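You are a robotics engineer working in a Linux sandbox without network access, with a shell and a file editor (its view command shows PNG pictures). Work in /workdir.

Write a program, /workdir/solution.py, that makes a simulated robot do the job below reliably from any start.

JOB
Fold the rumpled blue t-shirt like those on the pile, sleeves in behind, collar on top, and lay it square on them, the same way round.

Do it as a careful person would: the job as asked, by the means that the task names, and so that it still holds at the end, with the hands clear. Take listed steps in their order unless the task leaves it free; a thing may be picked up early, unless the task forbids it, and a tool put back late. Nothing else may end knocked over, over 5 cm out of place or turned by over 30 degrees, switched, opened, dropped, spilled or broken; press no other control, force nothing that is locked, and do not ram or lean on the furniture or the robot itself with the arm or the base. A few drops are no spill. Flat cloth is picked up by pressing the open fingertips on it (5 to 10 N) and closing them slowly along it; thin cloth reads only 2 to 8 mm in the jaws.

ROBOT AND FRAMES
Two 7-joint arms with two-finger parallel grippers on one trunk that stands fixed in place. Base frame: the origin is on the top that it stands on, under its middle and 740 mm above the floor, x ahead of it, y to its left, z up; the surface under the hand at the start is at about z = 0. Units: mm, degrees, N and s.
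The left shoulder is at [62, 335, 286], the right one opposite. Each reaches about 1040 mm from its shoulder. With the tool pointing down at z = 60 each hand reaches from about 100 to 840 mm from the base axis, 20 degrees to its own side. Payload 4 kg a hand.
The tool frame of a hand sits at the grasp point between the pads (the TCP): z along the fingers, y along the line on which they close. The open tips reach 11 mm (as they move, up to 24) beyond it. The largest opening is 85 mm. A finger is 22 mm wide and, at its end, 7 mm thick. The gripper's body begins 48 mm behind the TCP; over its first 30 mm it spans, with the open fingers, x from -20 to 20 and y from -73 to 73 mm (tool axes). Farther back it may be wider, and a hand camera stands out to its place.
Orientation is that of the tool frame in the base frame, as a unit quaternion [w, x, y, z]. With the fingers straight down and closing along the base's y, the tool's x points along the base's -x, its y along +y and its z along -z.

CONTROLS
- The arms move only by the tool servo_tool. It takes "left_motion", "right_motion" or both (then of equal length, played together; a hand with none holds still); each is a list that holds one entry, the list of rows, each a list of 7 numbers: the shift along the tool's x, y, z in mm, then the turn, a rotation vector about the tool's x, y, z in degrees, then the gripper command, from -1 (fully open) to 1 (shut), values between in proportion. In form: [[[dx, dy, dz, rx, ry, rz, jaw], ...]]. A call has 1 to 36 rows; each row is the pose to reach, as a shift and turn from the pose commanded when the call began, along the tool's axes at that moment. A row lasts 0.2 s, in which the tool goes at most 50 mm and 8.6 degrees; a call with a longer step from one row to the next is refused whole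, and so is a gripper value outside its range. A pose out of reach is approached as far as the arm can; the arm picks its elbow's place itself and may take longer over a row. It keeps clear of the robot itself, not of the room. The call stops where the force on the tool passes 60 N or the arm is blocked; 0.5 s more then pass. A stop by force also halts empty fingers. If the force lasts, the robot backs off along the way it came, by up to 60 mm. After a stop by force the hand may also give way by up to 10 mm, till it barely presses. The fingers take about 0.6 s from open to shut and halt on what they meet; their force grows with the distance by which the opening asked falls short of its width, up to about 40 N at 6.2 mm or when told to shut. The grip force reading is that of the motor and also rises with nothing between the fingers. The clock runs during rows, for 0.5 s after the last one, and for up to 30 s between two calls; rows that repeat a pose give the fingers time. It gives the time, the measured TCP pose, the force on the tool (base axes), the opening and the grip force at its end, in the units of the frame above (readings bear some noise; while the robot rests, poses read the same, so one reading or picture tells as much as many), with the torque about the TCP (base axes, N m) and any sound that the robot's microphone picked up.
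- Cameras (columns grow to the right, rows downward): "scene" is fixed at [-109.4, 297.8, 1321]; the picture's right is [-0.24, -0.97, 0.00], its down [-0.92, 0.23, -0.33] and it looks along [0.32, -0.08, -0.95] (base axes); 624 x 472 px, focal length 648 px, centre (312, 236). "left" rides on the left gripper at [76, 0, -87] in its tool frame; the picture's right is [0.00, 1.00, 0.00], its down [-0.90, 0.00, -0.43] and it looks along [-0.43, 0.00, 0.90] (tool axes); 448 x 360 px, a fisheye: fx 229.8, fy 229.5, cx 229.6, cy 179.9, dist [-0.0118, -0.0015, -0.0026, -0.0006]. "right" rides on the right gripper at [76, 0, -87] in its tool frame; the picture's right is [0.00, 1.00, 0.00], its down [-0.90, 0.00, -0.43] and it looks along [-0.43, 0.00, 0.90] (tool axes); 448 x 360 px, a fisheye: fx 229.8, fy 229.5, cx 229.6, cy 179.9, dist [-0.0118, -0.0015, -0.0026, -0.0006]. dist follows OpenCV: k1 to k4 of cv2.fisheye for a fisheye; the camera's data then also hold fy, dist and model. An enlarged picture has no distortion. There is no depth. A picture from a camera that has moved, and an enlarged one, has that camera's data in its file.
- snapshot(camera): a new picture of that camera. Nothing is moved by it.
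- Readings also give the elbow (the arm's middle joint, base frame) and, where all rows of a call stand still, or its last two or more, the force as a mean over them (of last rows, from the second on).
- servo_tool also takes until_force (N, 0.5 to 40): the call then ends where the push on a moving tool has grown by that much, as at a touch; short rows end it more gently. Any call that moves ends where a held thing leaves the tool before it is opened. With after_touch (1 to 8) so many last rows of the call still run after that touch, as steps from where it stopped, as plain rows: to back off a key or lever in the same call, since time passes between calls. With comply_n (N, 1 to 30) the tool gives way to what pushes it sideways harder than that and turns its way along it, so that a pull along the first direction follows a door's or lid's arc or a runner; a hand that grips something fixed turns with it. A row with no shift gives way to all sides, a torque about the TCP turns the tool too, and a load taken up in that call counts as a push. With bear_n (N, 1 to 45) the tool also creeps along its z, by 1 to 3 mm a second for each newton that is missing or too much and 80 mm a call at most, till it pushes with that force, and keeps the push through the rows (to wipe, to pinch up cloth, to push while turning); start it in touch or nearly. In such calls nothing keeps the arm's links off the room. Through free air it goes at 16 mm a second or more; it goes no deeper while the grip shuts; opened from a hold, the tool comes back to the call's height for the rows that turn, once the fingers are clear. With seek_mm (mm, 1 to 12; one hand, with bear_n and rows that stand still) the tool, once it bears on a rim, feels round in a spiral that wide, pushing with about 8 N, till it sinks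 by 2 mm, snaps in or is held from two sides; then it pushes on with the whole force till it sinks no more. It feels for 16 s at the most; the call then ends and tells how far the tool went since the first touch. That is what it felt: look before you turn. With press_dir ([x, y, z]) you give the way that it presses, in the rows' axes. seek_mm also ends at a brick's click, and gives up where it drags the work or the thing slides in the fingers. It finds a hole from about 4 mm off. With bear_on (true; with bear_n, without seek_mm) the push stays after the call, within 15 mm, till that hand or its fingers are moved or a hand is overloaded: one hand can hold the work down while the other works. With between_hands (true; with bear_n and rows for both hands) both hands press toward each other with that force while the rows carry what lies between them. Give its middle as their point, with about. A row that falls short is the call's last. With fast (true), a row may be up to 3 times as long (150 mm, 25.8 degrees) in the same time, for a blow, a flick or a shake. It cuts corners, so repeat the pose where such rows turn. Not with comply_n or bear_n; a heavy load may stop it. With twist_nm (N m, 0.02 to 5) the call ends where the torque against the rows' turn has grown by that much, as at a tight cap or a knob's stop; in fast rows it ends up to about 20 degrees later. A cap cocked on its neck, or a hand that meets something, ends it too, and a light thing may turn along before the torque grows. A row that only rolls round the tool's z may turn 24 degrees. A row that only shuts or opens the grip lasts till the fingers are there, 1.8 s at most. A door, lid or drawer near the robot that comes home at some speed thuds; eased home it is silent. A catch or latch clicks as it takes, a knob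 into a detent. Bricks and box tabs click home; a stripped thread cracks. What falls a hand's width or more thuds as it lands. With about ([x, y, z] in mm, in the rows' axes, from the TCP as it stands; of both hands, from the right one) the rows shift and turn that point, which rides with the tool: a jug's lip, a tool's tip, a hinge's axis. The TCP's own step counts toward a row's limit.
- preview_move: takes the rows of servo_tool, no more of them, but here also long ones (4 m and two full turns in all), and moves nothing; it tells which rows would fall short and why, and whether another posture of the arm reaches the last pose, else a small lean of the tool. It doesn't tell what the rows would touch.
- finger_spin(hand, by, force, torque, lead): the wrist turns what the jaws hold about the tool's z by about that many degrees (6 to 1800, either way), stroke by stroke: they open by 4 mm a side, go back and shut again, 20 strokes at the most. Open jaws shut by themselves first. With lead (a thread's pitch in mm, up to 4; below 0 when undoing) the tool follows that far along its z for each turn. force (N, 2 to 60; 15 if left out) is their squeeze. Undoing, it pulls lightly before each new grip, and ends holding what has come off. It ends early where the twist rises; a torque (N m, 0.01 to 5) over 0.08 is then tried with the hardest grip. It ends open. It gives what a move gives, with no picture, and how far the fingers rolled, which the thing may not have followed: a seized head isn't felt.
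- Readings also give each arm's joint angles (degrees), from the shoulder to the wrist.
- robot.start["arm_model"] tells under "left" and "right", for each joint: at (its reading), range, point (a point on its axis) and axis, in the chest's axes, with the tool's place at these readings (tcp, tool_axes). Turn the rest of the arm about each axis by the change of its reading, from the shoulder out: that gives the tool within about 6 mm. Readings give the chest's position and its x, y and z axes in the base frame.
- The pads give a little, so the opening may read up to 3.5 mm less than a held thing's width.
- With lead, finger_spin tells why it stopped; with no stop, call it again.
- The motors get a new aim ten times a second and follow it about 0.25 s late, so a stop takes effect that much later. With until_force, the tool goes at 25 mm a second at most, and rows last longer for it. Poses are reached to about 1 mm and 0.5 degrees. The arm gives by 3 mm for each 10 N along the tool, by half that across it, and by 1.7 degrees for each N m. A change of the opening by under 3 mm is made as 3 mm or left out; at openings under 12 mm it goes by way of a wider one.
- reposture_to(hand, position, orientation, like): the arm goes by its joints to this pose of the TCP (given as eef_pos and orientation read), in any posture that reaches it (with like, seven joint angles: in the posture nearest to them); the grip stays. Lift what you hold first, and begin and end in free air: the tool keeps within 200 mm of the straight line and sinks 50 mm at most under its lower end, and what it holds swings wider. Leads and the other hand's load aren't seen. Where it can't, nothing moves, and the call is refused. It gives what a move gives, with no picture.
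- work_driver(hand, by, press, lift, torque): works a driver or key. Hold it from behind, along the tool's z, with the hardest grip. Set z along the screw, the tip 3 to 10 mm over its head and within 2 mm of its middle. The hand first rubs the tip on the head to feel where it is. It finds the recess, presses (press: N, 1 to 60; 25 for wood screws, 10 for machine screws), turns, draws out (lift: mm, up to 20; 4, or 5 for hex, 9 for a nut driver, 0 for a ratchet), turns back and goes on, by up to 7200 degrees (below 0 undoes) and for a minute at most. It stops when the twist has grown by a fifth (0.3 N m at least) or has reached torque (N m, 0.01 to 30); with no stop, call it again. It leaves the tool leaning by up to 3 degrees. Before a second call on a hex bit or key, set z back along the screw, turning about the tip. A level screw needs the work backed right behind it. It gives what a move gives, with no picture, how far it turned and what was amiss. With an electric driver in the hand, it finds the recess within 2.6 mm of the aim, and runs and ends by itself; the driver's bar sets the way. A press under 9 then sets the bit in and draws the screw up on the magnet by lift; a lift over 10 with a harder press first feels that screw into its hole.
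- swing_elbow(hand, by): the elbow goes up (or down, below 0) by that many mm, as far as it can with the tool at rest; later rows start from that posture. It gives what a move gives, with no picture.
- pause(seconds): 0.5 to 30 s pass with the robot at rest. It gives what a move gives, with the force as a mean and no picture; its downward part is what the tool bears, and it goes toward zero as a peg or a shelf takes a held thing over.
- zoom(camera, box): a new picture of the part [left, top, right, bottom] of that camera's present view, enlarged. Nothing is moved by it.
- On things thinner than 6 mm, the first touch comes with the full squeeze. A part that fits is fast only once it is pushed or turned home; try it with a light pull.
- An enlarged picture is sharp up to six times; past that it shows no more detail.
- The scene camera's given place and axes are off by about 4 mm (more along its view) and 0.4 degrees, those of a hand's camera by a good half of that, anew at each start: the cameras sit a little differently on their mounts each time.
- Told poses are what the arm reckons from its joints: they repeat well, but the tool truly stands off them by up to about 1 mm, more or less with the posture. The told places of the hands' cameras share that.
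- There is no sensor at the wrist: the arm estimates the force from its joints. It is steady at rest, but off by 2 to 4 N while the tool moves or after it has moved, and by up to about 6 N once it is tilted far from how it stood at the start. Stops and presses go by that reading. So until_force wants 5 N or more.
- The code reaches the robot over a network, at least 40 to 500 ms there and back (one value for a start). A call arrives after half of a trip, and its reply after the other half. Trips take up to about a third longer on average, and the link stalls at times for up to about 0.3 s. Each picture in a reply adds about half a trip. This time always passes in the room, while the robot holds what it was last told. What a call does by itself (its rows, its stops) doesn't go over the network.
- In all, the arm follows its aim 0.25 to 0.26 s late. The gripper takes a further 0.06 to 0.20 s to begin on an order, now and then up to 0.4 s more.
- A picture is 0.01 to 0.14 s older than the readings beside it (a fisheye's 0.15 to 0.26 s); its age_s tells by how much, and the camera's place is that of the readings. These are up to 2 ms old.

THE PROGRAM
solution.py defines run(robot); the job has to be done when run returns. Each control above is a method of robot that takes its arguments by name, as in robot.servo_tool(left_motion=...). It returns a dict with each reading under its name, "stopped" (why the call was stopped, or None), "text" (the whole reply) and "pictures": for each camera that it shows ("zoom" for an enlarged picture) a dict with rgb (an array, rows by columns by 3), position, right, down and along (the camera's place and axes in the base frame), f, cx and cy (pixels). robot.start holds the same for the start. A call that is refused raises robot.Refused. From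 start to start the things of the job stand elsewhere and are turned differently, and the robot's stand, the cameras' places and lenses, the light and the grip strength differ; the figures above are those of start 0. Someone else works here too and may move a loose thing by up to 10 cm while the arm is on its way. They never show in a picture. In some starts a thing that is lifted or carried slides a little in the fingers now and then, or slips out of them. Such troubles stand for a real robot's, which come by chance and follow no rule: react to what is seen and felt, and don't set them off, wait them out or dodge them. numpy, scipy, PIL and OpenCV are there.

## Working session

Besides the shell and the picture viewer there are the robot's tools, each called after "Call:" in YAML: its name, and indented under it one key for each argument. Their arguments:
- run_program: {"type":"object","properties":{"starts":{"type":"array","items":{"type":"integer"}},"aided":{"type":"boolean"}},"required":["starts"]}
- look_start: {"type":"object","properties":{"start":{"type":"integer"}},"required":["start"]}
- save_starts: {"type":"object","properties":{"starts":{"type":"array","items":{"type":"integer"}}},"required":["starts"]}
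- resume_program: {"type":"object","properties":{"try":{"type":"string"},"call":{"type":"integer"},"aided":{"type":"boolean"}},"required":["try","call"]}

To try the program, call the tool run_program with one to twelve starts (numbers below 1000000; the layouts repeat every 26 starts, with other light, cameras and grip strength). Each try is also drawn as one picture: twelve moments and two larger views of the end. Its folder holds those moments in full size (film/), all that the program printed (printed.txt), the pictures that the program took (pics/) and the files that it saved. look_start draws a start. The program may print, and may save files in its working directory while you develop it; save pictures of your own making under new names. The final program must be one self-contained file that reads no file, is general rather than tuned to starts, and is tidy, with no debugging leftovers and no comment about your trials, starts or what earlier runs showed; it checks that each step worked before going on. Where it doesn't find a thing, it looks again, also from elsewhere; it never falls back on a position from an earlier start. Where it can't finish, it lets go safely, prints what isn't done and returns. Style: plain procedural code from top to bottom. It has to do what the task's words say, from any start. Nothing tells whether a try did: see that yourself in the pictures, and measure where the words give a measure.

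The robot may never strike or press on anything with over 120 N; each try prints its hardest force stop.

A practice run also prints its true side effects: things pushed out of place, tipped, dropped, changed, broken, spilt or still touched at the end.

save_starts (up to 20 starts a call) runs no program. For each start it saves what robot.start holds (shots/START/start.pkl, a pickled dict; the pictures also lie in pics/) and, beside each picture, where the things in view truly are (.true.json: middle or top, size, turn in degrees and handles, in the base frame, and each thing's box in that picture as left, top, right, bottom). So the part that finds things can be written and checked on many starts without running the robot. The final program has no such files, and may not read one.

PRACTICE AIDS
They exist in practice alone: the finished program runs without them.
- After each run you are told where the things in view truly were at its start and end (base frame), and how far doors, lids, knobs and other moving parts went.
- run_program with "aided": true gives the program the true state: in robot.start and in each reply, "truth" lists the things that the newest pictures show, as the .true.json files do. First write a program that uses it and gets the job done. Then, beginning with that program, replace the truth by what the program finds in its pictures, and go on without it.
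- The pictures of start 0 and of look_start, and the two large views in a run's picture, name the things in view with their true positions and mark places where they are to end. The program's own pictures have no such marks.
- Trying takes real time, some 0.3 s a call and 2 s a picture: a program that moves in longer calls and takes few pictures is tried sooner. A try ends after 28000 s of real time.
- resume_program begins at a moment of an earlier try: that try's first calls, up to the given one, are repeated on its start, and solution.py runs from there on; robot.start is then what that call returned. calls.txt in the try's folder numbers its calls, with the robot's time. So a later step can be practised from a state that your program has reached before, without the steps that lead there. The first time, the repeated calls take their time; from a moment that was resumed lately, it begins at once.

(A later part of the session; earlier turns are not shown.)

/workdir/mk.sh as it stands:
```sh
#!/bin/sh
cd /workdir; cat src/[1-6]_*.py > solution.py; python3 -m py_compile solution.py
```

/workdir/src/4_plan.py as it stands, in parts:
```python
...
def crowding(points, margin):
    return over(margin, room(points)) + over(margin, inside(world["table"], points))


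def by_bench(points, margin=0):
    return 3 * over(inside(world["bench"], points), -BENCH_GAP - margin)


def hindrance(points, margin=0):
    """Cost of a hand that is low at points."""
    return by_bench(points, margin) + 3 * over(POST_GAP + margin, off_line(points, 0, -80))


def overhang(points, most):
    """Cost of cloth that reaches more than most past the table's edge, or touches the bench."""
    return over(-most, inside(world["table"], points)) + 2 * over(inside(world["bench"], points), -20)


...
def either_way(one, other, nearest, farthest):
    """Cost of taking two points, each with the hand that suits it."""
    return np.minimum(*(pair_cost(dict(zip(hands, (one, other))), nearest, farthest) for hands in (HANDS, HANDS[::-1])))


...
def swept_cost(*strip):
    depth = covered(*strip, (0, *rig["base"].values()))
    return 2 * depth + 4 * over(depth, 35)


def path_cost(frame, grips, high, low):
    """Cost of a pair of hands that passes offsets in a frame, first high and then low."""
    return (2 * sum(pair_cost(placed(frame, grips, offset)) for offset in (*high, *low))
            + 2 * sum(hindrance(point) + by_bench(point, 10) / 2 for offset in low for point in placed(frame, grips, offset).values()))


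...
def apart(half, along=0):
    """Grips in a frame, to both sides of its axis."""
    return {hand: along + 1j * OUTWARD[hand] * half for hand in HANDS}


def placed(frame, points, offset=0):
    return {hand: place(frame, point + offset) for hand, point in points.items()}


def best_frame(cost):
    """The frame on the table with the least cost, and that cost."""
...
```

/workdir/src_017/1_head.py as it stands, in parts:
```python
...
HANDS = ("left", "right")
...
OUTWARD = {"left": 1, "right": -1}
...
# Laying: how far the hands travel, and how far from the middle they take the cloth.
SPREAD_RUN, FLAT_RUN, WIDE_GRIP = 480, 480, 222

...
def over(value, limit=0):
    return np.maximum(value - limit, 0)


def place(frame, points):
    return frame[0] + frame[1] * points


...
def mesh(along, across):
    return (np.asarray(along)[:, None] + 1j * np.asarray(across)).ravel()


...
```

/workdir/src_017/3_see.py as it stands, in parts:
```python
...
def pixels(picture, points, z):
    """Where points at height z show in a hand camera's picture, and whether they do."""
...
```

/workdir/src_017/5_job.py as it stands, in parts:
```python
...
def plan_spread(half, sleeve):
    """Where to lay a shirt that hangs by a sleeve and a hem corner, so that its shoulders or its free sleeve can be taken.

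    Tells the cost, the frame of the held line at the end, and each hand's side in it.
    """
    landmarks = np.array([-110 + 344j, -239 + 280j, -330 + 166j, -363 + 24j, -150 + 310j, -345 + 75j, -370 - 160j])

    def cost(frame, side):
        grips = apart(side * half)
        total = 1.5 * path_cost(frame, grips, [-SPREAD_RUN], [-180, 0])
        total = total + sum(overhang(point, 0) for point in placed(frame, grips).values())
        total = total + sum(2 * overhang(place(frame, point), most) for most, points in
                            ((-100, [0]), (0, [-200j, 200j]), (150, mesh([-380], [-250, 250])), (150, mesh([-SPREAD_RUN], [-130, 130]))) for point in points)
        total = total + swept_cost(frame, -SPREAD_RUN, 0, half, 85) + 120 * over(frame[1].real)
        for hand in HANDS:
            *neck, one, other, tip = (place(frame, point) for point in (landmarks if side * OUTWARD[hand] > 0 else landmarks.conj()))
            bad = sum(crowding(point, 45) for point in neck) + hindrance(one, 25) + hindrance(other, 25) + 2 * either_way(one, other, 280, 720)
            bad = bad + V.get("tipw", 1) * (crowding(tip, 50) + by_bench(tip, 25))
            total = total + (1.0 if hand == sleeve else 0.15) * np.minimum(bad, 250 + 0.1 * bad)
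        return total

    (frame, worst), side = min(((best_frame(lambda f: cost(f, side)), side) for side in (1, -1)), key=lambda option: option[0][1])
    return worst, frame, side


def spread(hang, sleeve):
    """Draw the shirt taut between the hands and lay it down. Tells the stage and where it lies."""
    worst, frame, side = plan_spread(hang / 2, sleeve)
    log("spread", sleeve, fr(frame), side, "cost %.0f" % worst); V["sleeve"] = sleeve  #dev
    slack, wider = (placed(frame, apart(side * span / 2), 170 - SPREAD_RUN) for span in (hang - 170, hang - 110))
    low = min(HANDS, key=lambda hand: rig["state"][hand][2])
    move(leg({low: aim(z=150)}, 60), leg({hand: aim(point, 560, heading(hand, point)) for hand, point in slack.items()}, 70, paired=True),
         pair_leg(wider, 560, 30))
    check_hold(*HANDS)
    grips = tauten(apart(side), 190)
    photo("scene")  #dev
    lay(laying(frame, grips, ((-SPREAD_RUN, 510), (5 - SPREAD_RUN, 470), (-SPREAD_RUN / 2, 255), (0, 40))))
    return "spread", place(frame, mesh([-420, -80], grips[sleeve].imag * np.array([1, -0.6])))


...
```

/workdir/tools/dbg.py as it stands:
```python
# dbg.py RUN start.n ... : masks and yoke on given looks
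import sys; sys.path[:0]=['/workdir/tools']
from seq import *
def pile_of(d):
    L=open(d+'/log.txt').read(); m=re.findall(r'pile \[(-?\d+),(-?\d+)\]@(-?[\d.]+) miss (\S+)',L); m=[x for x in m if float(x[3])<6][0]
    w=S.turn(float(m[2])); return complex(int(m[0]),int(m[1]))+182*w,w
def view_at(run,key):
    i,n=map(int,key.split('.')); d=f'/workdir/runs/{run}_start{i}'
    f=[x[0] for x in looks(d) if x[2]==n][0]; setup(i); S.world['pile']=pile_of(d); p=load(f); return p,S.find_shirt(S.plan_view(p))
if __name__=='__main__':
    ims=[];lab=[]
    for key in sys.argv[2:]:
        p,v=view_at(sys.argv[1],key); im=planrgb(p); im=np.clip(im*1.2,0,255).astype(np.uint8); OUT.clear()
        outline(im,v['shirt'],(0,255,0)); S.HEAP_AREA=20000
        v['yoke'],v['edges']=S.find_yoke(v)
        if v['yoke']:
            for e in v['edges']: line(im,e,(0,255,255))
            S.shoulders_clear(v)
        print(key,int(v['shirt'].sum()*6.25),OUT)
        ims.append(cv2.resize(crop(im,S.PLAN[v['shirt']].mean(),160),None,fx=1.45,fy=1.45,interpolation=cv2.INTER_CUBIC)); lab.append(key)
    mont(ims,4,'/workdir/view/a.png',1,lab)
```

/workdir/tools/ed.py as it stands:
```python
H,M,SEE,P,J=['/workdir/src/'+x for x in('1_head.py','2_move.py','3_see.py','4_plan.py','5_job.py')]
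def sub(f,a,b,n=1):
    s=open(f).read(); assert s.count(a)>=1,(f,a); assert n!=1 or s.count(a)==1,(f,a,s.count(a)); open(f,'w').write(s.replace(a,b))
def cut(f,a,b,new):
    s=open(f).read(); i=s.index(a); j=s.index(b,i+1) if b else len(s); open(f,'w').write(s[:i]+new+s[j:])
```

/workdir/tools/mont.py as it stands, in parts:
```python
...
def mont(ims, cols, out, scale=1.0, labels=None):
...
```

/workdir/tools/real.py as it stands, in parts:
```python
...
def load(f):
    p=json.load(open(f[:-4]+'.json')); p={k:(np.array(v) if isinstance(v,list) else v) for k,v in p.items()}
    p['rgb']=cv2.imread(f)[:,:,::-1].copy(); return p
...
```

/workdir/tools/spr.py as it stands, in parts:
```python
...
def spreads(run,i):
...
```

View /workdir/view/a.png

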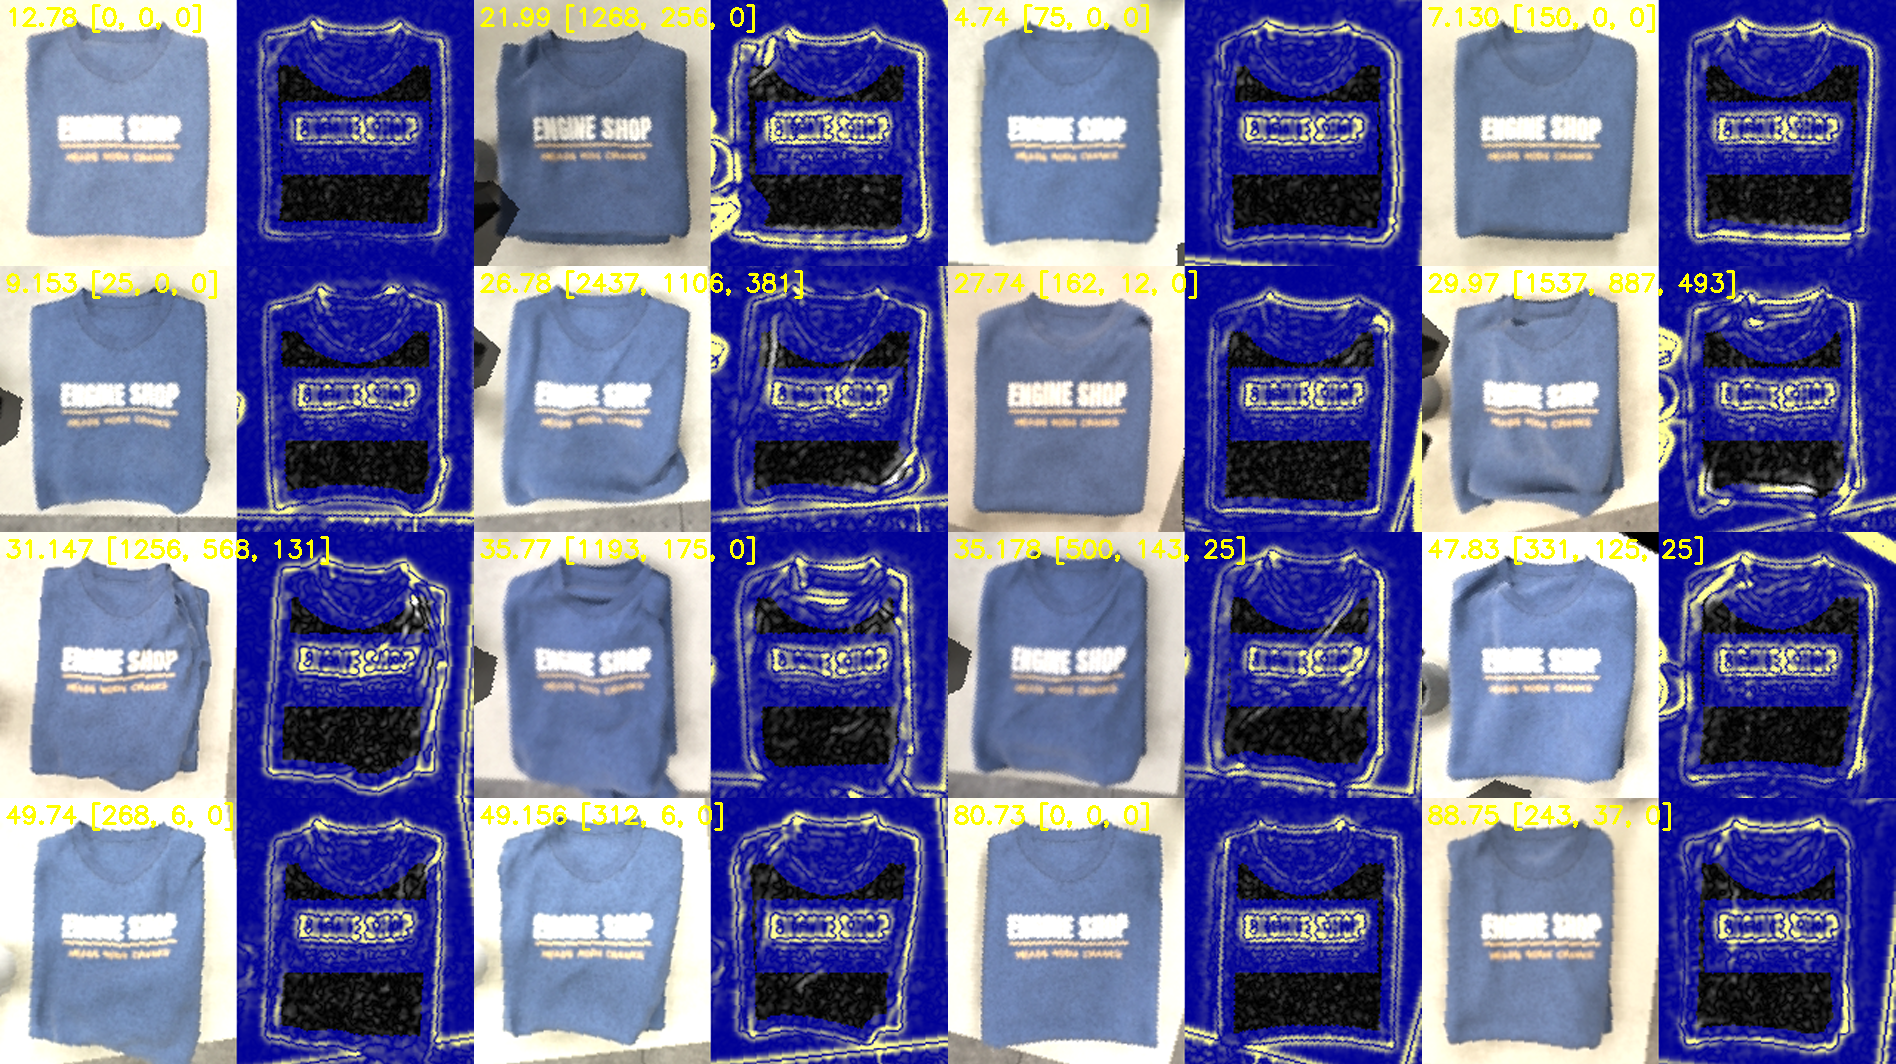

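```bash
cd /workdir; python3 - <<'E'
import sys; sys.path.insert(0,'tools')
from ed import *
sub(H,"SPREAD_RUN, FLAT_RUN, WIDE_GRIP = 480, 480, 222","SPREAD_RUN, FLAT_RUN, WIDE_GRIP = 430, 480, 222")
cut(J,"    landmarks = np.array([-110 + 344j","    (frame, worst), side = min(((best_frame(lambda f: cost(f, side))",'''    landmarks = np.array([-80 + 330j, -239 + 270j, -330 + 150j, -345 - 40j, -100 + 315j, -355 - 5j, -365 - 165j])

    def cost(frame, side):
        grips = apart(side * half)
        total = 1.5 * path_cost(frame, grips, [-SPREAD_RUN], [-180, 0])
        total = total + sum(overhang(point, 0) for point in placed(frame, grips).values())
        total = total + sum(2 * overhang(place(frame, point), most) for most, points in
                            ((-100, [0]), (0, [-200j, 200j]), (150, mesh([-380], [-250, 250])), (150, mesh([-SPREAD_RUN], [-130, 130]))) for point in points)
        total = total + swept_cost(frame, -SPREAD_RUN, 0, half, 85) + 120 * over(frame[1].real)
        for hand in HANDS:
            *neck, one, other, tip = (place(frame, point) for point in (landmarks if side * OUTWARD[hand] > 0 else landmarks.conj()))
            bad = sum(crowding(point, 45) for point in neck) + 2 * crowding(other, 60)
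            bad = bad + hindrance(one, 25) + hindrance(other, 25) + 2 * either_way(one, other, 280, 720)
            bad = bad + 0.6 * (crowding(tip, 50) + by_bench(tip, 25))
            total = total + (1.0 if hand == sleeve else 0.15) * np.minimum(bad, 250 + 0.1 * bad)
        return total

''')
sub(J,"((-SPREAD_RUN, 510), (5 - SPREAD_RUN, 470), (-SPREAD_RUN / 2, 255), (0, 40))","((-SPREAD_RUN, 510), (5 - SPREAD_RUN, 425), (-SPREAD_RUN / 2, 232), (0, 40))")
sub(J,"170 - SPREAD_RUN)","120 - SPREAD_RUN)")
E
./mk.sh; sed -i 's/sh=np.array(\[379j,.*\])$/sh=np.array([379j,-75+330j,-239+270j,-330+150j,-355-15j,-360-170j,-225-175j,-216-140j,-379j])/' tools/plans.py; OMP_NUM_THREADS=1 python3 tools/plans.py 6 20 13 5
```

```text
6 2.3 weighed {'left': 0, 'right': 90} {(1, 'left'): 0, (1, 'right'): 16300, (-1, 'left'): 263, (-1, 'right'): 18148} {1: 0, -1: 319} {1: 204, -1: 0}
20 1.3 weighed {'left': 0, 'right': 89} {(1, 'left'): 0, (1, 'right'): 16260, (-1, 'left'): 852, (-1, 'right'): 19118} {1: 0, -1: 242} {1: 224, -1: 0}
13 2.1 weighed {'left': 0, 'right': 167} {(1, 'left'): 0, (1, 'right'): 13980, (-1, 'left'): 1142, (-1, 'right'): 16214} {1: 0, -1: 296} {1: 0, -1: 23}
5 4.1 weighed {'left': 0, 'right': 125} {(1, 'left'): 0, (1, 'right'): 1849, (-1, 'left'): 4927, (-1, 'right'): 6614} {1: 0, -1: 324} {1: 28, -1: 0}
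```

View /workdir/view/a.png

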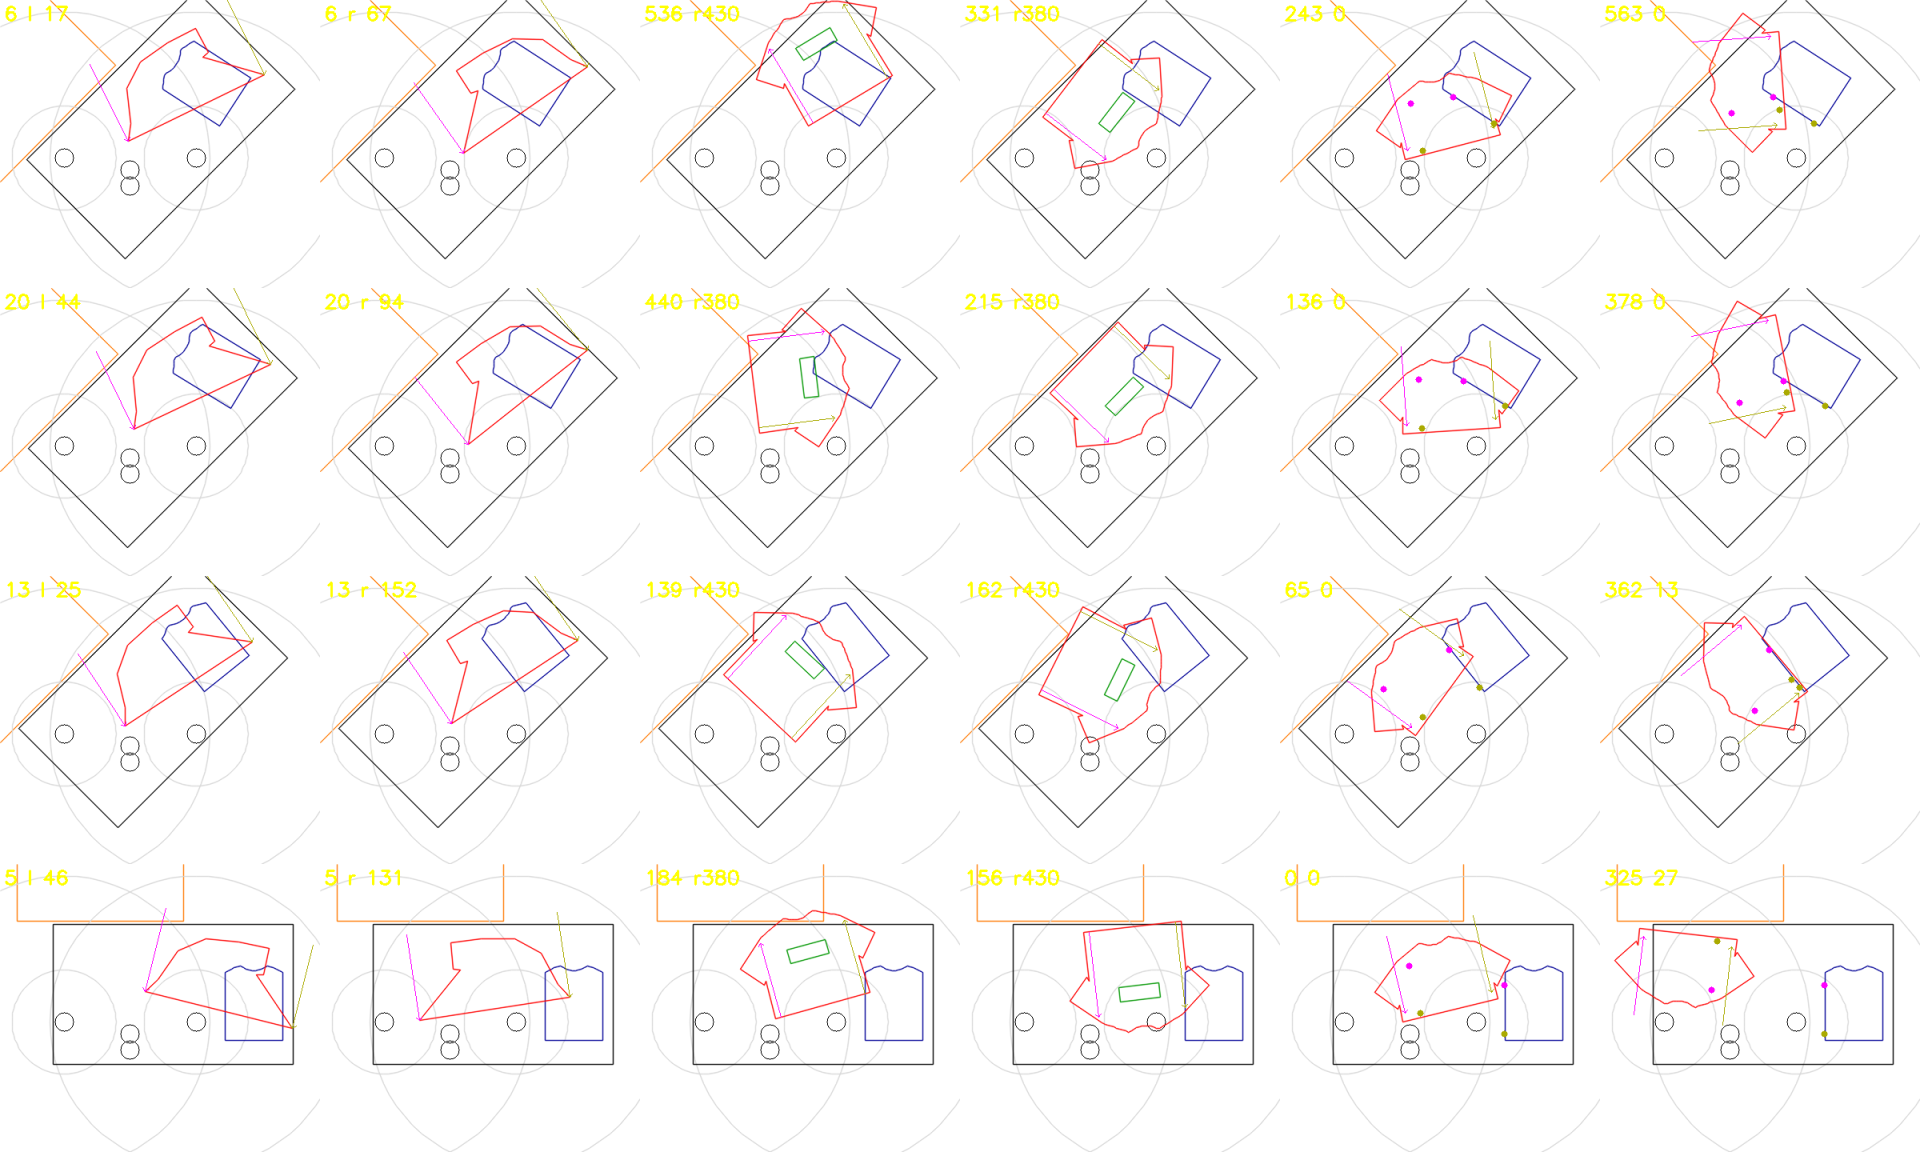

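```bash
cd /workdir; python3 tools/dbg.py 017 46.36 46.52 31.53 31.177 32.36 32.56 32.76 32.121 31.37 35.120 39.41 32.144 | cut -c1-260
```

```text
46.36 81856 ['yoke [537,-98]@41.3 miss 3.4 next 8.5 filled 1.00 dip 12 chord 139 [[-33,-135],[-32,136]] 0', '   clear [49.7  2.5] 1.0']
46.52 72737 ['yoke [545,-112]@46.5 miss 3.3 next 10.1 filled 1.00 dip 14 chord 136 [[-34,-133],[-30,135]] 0', '   clear [40.1  2. ] 1.0']
31.53 201162 ['yoke [441,-412]@-36.5 miss 5.1 next 9.2 filled 1.00 dip 13 chord 139 [[-35,-106],[-35,134]] 0', '   clear [41.   2.3] 1.0']
31.177 161900 ['yoke [481,-437]@-25.8 miss 2.7 next 9.4 filled 1.00 dip 13 chord 147 [[-31,-141],[-35,138]] 0', '   clear [58.9  1.9] 1.0']
32.36 72812 ['yoke [487,-45]@57.6 miss 3.0 next 9.5 filled 1.00 dip 15 chord 142 [[-35,-137],[-29,139]] 0', '   clear [0.9 1.8] 1.0']
32.56 61037 ['yoke [308,14]@68.8 miss 2.9 next 10.1 filled 0.96 dip 17 chord 141 [[-29,-138],[-23,140]] 0', '   clear [ 1.3 60.9] 1.0']
32.76 74568 ['yoke [430,-12]@60.8 miss 5.1 next 8.8 filled 1.00 dip 8 chord 133 [[-31,-134],[-34,132]] 0', '   clear [1.5 1.9] 1.0']
32.121 48331 ['yoke [269,-14]@65.0 miss 9.4 next 11.7 filled 0.80 dip 9 chord 85 [[-17,-115],[-24,112]] 0']
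31.37 138812 ['yoke [390,-166]@45.3 miss 2.3 next 5.7 filled 1.00 dip 15 chord 140 [[-32,-137],[-33,135]] 0', '   clear [0.9 3.5] 0.9230769230769231']
35.120 161181 ['yoke [363,281]@37.6 miss 3.3 next 10.5 filled 1.00 dip 13 chord 118 [[-32,-124],[-19,129]] [-173,15]', '   clear [3.  3.1] 0.9230769230769231']
39.41 111318 ['yoke [229,72]@75.7 miss 5.6 next 9.7 filled 0.98 dip 27 chord 157 [[-18,-149],[-48,126]] 0', '   clear [ 1.9 36.3] 0.5']
32.144 88056 ['yoke [491,-29]@59.6 miss 2.2 next 10.6 filled 1.00 dip 18 chord 141 [[-31,-136],[-22,142]] [-143,63]', '   clear [3.  0.9] 1.0']
```

View /workdir/view/a.png

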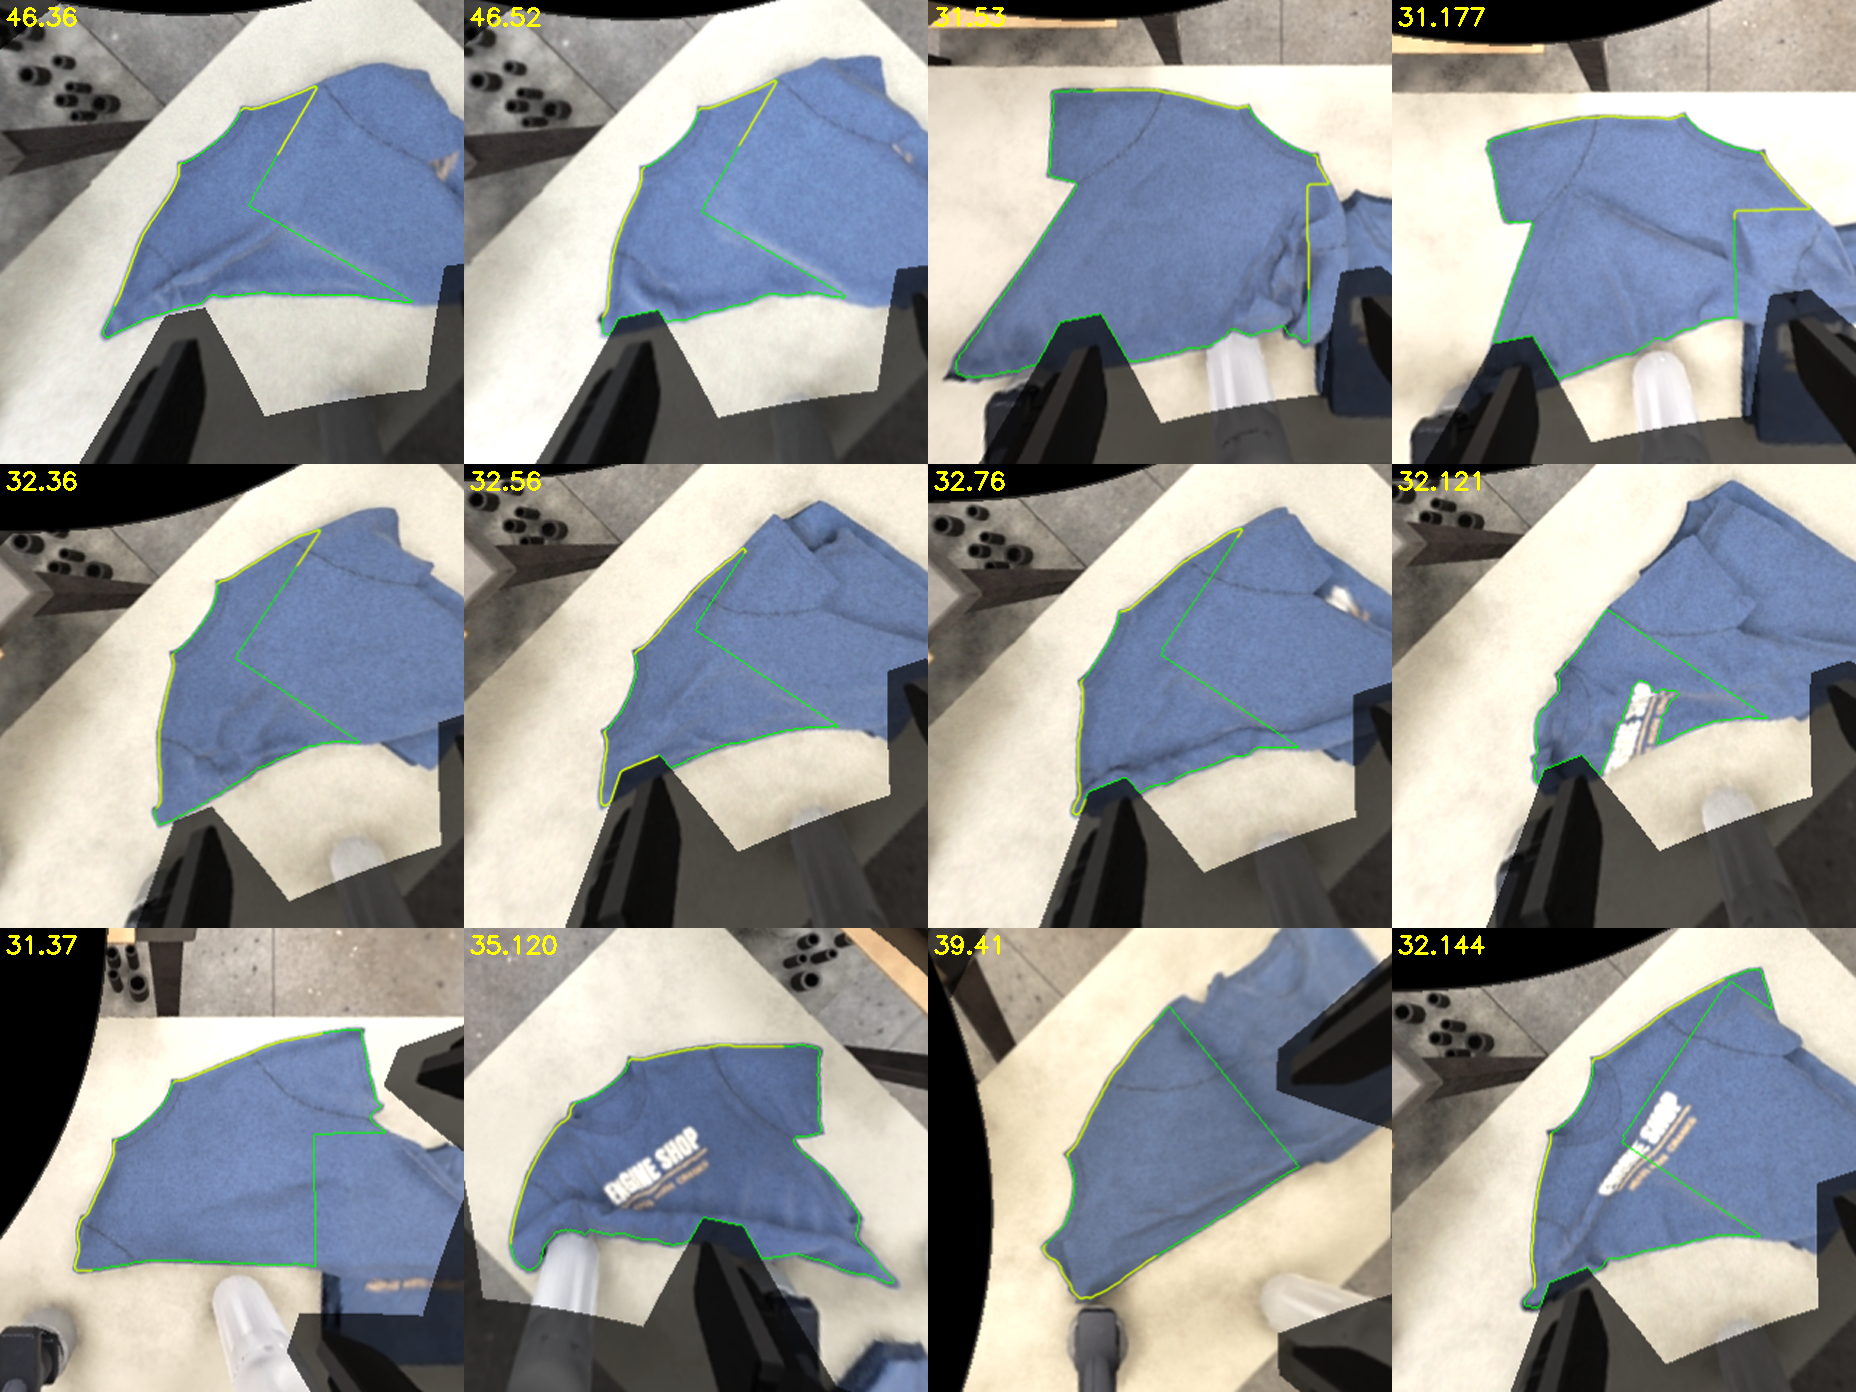

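```bash
cd /workdir; grep "^   sleeve\|^corner\|^   option" runs/017_start39/log.txt | cut -c1-80; cat tools/spr.py | head -40; cat tools/tails.py | head -30
```

```text
   sleeve 1 9.6 hem 9.7
   sleeve -1 6.0 hem 9.7
   option left False 1 [145,82] False 536
   option right False 1 [145,82] False 802
   option left [-156,-24] -1 [98,42] False 1009
   option right [-156,-24] -1 [98,42] False 1274
   option left [520,-197] 1 [545,-120] False 771
   option right [520,-197] 1 [545,-120] False 1036
corner left [145,82] sleeve left False
   sleeve 1 12.7 hem 11.3
   sleeve -1 12.7 hem 11.3
   option left False 1 [82,68] False 572
   option right False 1 [85,68] False 838
corner left [82,68] sleeve left False
   sleeve 1 14.5 hem 17.0
   sleeve -1 12.9 hem 17.0
   option left False 1 [120,40] False 546
   option right False 1 [120,40] False 811
corner left [120,40] sleeve left False
   sleeve 1 11.3 hem 12.6
   sleeve -1 10.9 hem 12.6
   option left False 1 [220,122] False 505
   option right False 1 [220,122] False 770
corner left [220,122] sleeve left False
# spr.py RUN starts... : every spread, in the frame of the held line, from the picture that shows most
import sys; sys.path[:0]=['/workdir/tools']
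from fin import *
def spreads(run,i):
    d=f'/workdir/runs/{run}_start{i}'; L=open(d+'/log.txt').read().split('\n'); fs={c:sorted(glob.glob(d+f'/pics/*_{c}.png'))[1:] for c in('left','right','scene')}; k={c:0 for c in fs}
    out=[]; cur=None; hangs=[]
    for l in L:
        m=re.match(r'tip \S+ hang (\d+)',l)
        if m: hangs.append(m[1])
        m=re.match(r'spread (\w+) \[(-?\d+),(-?\d+)\]@(-?[\d.]+) (-?1)',l)
        if m: cur=dict(i=i,hand=m[1],frame=(complex(int(m[2]),int(m[3])),S.turn(float(m[4]))),side=int(m[5]),pics=[],hangs=hangs,taut=0,what='end'); hangs=[]; out.append(cur)
        m=re.match(r'taut (\d+)',l)
        if m and cur: cur['taut']=int(m[1])
        m=re.match(r'\s+(\d+) snap (\w+)',l)
        if m:
            c=m[2]; f=fs[c][k[c]] if k[c]<len(fs[c]) else None; k[c]+=1
            if cur and c!='scene' and f: cur['pics'].append(f); cur['n']=m[1]
            if cur and c=='scene' and not cur['pics']: cur['hang']=f
        if cur and re.match('corner|lay flat|heap|TROUBLE|sleeve|length fold',l): cur['what']=l.split()[0]; cur=None
    return [s for s in out if s['pics']]
if __name__=='__main__':
    ims=[];lab=[]
    for i in sys.argv[2:]:
        for s in spreads(sys.argv[1],i):
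            f=(s['frame'][0],-s['frame'][1]); P=S.place(f,(480-np.arange(560))[:,None]+1j*(480-np.arange(960)))
            im=np.zeros((560,960,3),np.uint8)
            for fn in s['pics']:
                p=load(fn); c,r,seen=S.pixels(p,P,6); a=cv2.remap(np.ascontiguousarray(p['rgb'][...,::-1]),c,r,cv2.INTER_CUBIC); im[seen]=np.clip(a[seen]*1.25,0,255)
            for sg in(1,-1): cv2.circle(im,(480+sg*s['taut']//2,480),8,(0,0,255),2)
            ims.append(im); lab.append(f"{i}.{s['n']} {s['hand'][0]} {'/'.join(s['hangs'])} t{s['taut']} {s['what']}")
    mont(ims,5,'/workdir/view/a.png',0.4,lab)
import sys; sys.path[:0]=['/workdir/tools']
from looks import *
ims=[];lab=[]
for i in sys.argv[2:]:
    d=f'/workdir/runs/{sys.argv[1]}_start{i}'; sn=[s for s in snaps(d) if s[2].startswith('tail')]; L=open(d+'/log.txt').read()
    tr=re.findall(r'trail (\w+) \[(-?\d+),(-?\d+)\]@(-?[\d.]+)',L); tp=re.findall(r'tip \[(-?\d+),(-?\d+)\] hang (\d+)',L)
    for k,(s,t,q) in enumerate(zip(sn,tr,tp)):
        F=(complex(int(t[1]),int(t[2])),S.turn(float(t[3]))); g=np.arange(300,-130,-1.5)[:,None]+1j*np.arange(150,-150,-1.5); p=load(s[0])
        c,r,seen=S.pixels(p,S.place(F,g),5); im=cv2.remap(p['rgb'],c,r,cv2.INTER_CUBIC)[:,:,::-1].copy()
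        z=S.local(F,complex(int(q[0]),int(q[1]))); cv2.circle(im,(int((150-z.imag)/1.5),int((300-z.real)/1.5)),3,(0,0,255),-1)
        ims.append(im); lab.append(f'{i}.{k} {t[0][0]} {q[2]}')
mont(ims,9,'/workdir/view/a.png',1,lab)
```

```bash
cd /workdir; python3 tools/dbg.py 017 39.62 39.82 39.102 39.122 32.97 46.124 31.69 31.88 | cut -c1-60
```

```text
39.62 85343 ['yoke [249,79]@87.4 miss 12.2 next 12.9 filled 
39.82 62368 ['yoke [225,-186]@177.2 miss 10.5 next 11.9 fill
39.102 109368 ['yoke [148,-115]@-156.0 miss 10.0 next 11.0 f
39.122 90575 ['yoke [113,-19]@-154.1 miss 10.8 next 12.6 fil
32.97 60275 ['yoke [432,-80]@51.7 miss 9.6 next 12.0 filled 
46.124 66650 ['yoke [564,-133]@93.2 miss 13.8 next 14.0 fill
31.69 39337 ['yoke [230,-271]@10.8 miss 13.3 next 14.3 fille
31.88 97318 ['yoke [461,-591]@-39.8 miss 9.4 next 11.1 fille
```

View /workdir/view/a.png

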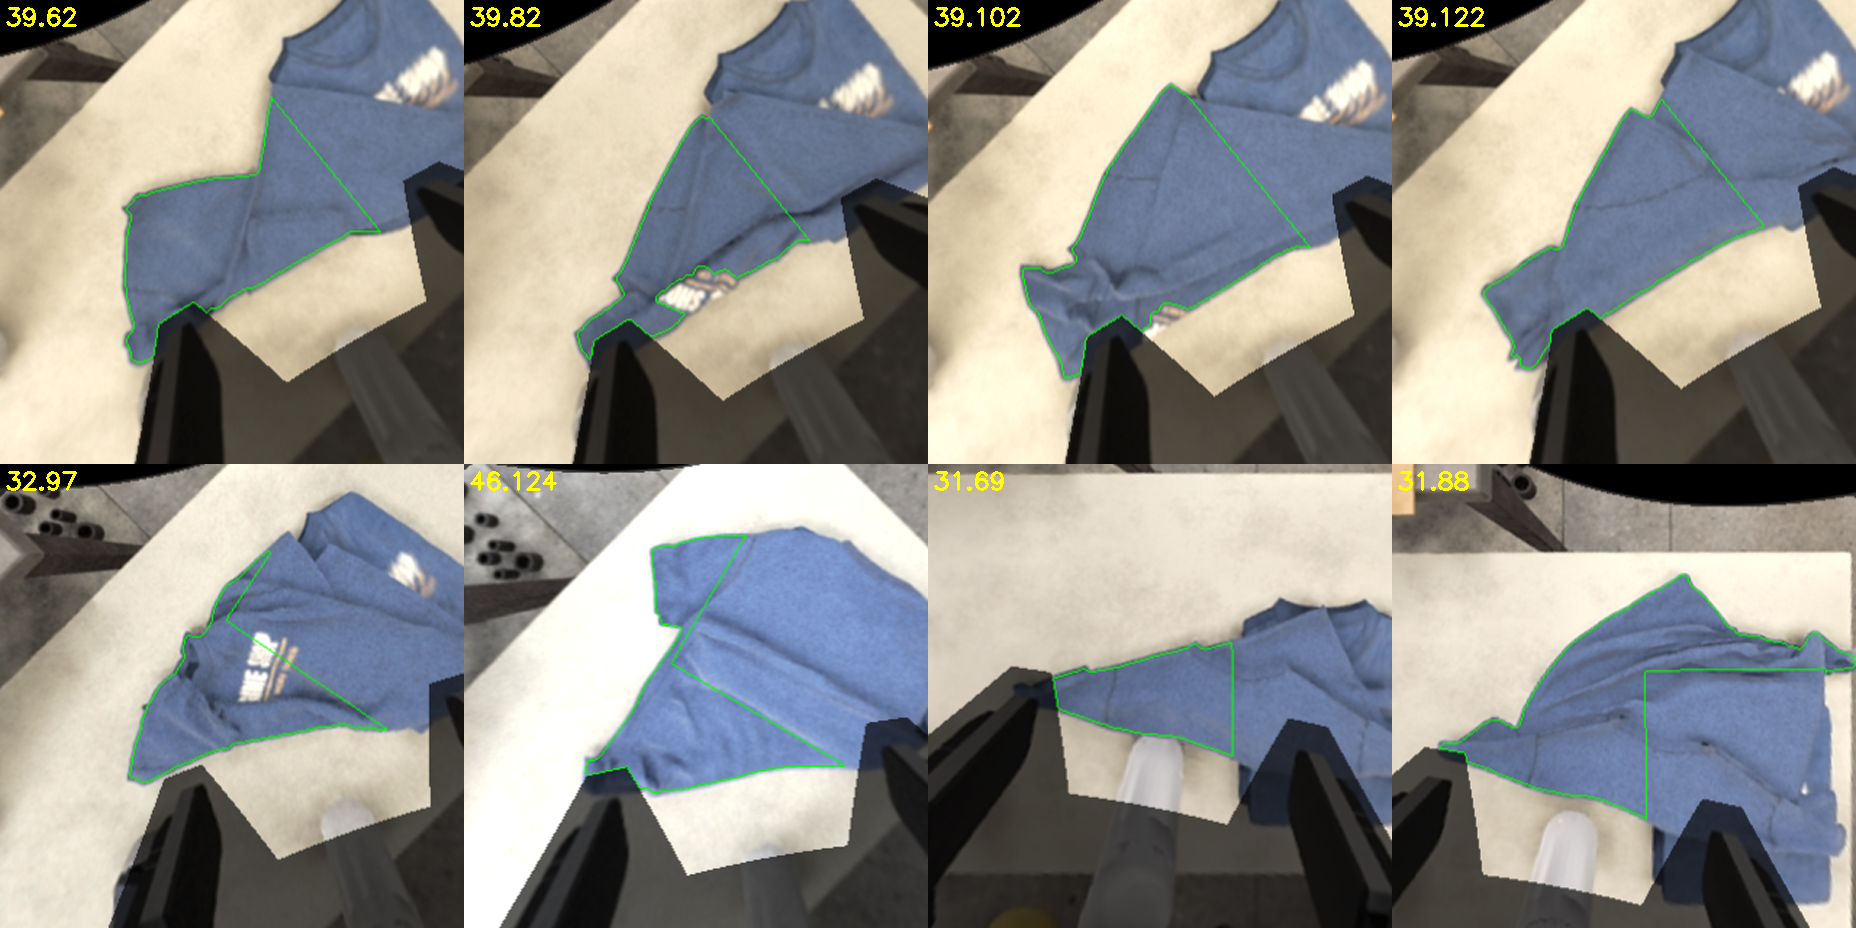

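```bash
cd /workdir; cat > tools/spr2.py <<'E'
import sys; sys.path[:0]=['/workdir/tools']
from spr import *
ims=[];lab=[]
for run in sys.argv[1:]:
  for d in sorted(glob.glob(f'/workdir/runs/{run}_start*')):
    i=int(d.split('start')[1])
    for s in spreads(run,i):
        if s['what']!='corner': continue
        f=(s['frame'][0],-s['frame'][1]); P=S.place(f,(480-np.arange(560))[:,None]+1j*(480-np.arange(960)))
        im=np.zeros((560,960,3),np.uint8)
        for fn in s['pics']:
            p=load(fn); c,r,seen=S.pixels(p,P,6); a=cv2.remap(np.ascontiguousarray(p['rgb'][...,::-1]),c,r,cv2.INTER_CUBIC); im[seen]=np.clip(a[seen]*1.25,0,255)
        for sg in(1,-1): cv2.circle(im,(480+sg*s['taut']//2,480),8,(0,0,255),2)
        ims.append(im); lab.append(f"{i}.{s['n']} {s['hand'][0]} {'/'.join(s['hangs'])} t{s['taut']}")
print(len(ims)); mont(ims,5,'/workdir/view/a.png',0.4,lab)
E
python3 tools/spr2.py 016 017
```

```text
27
```

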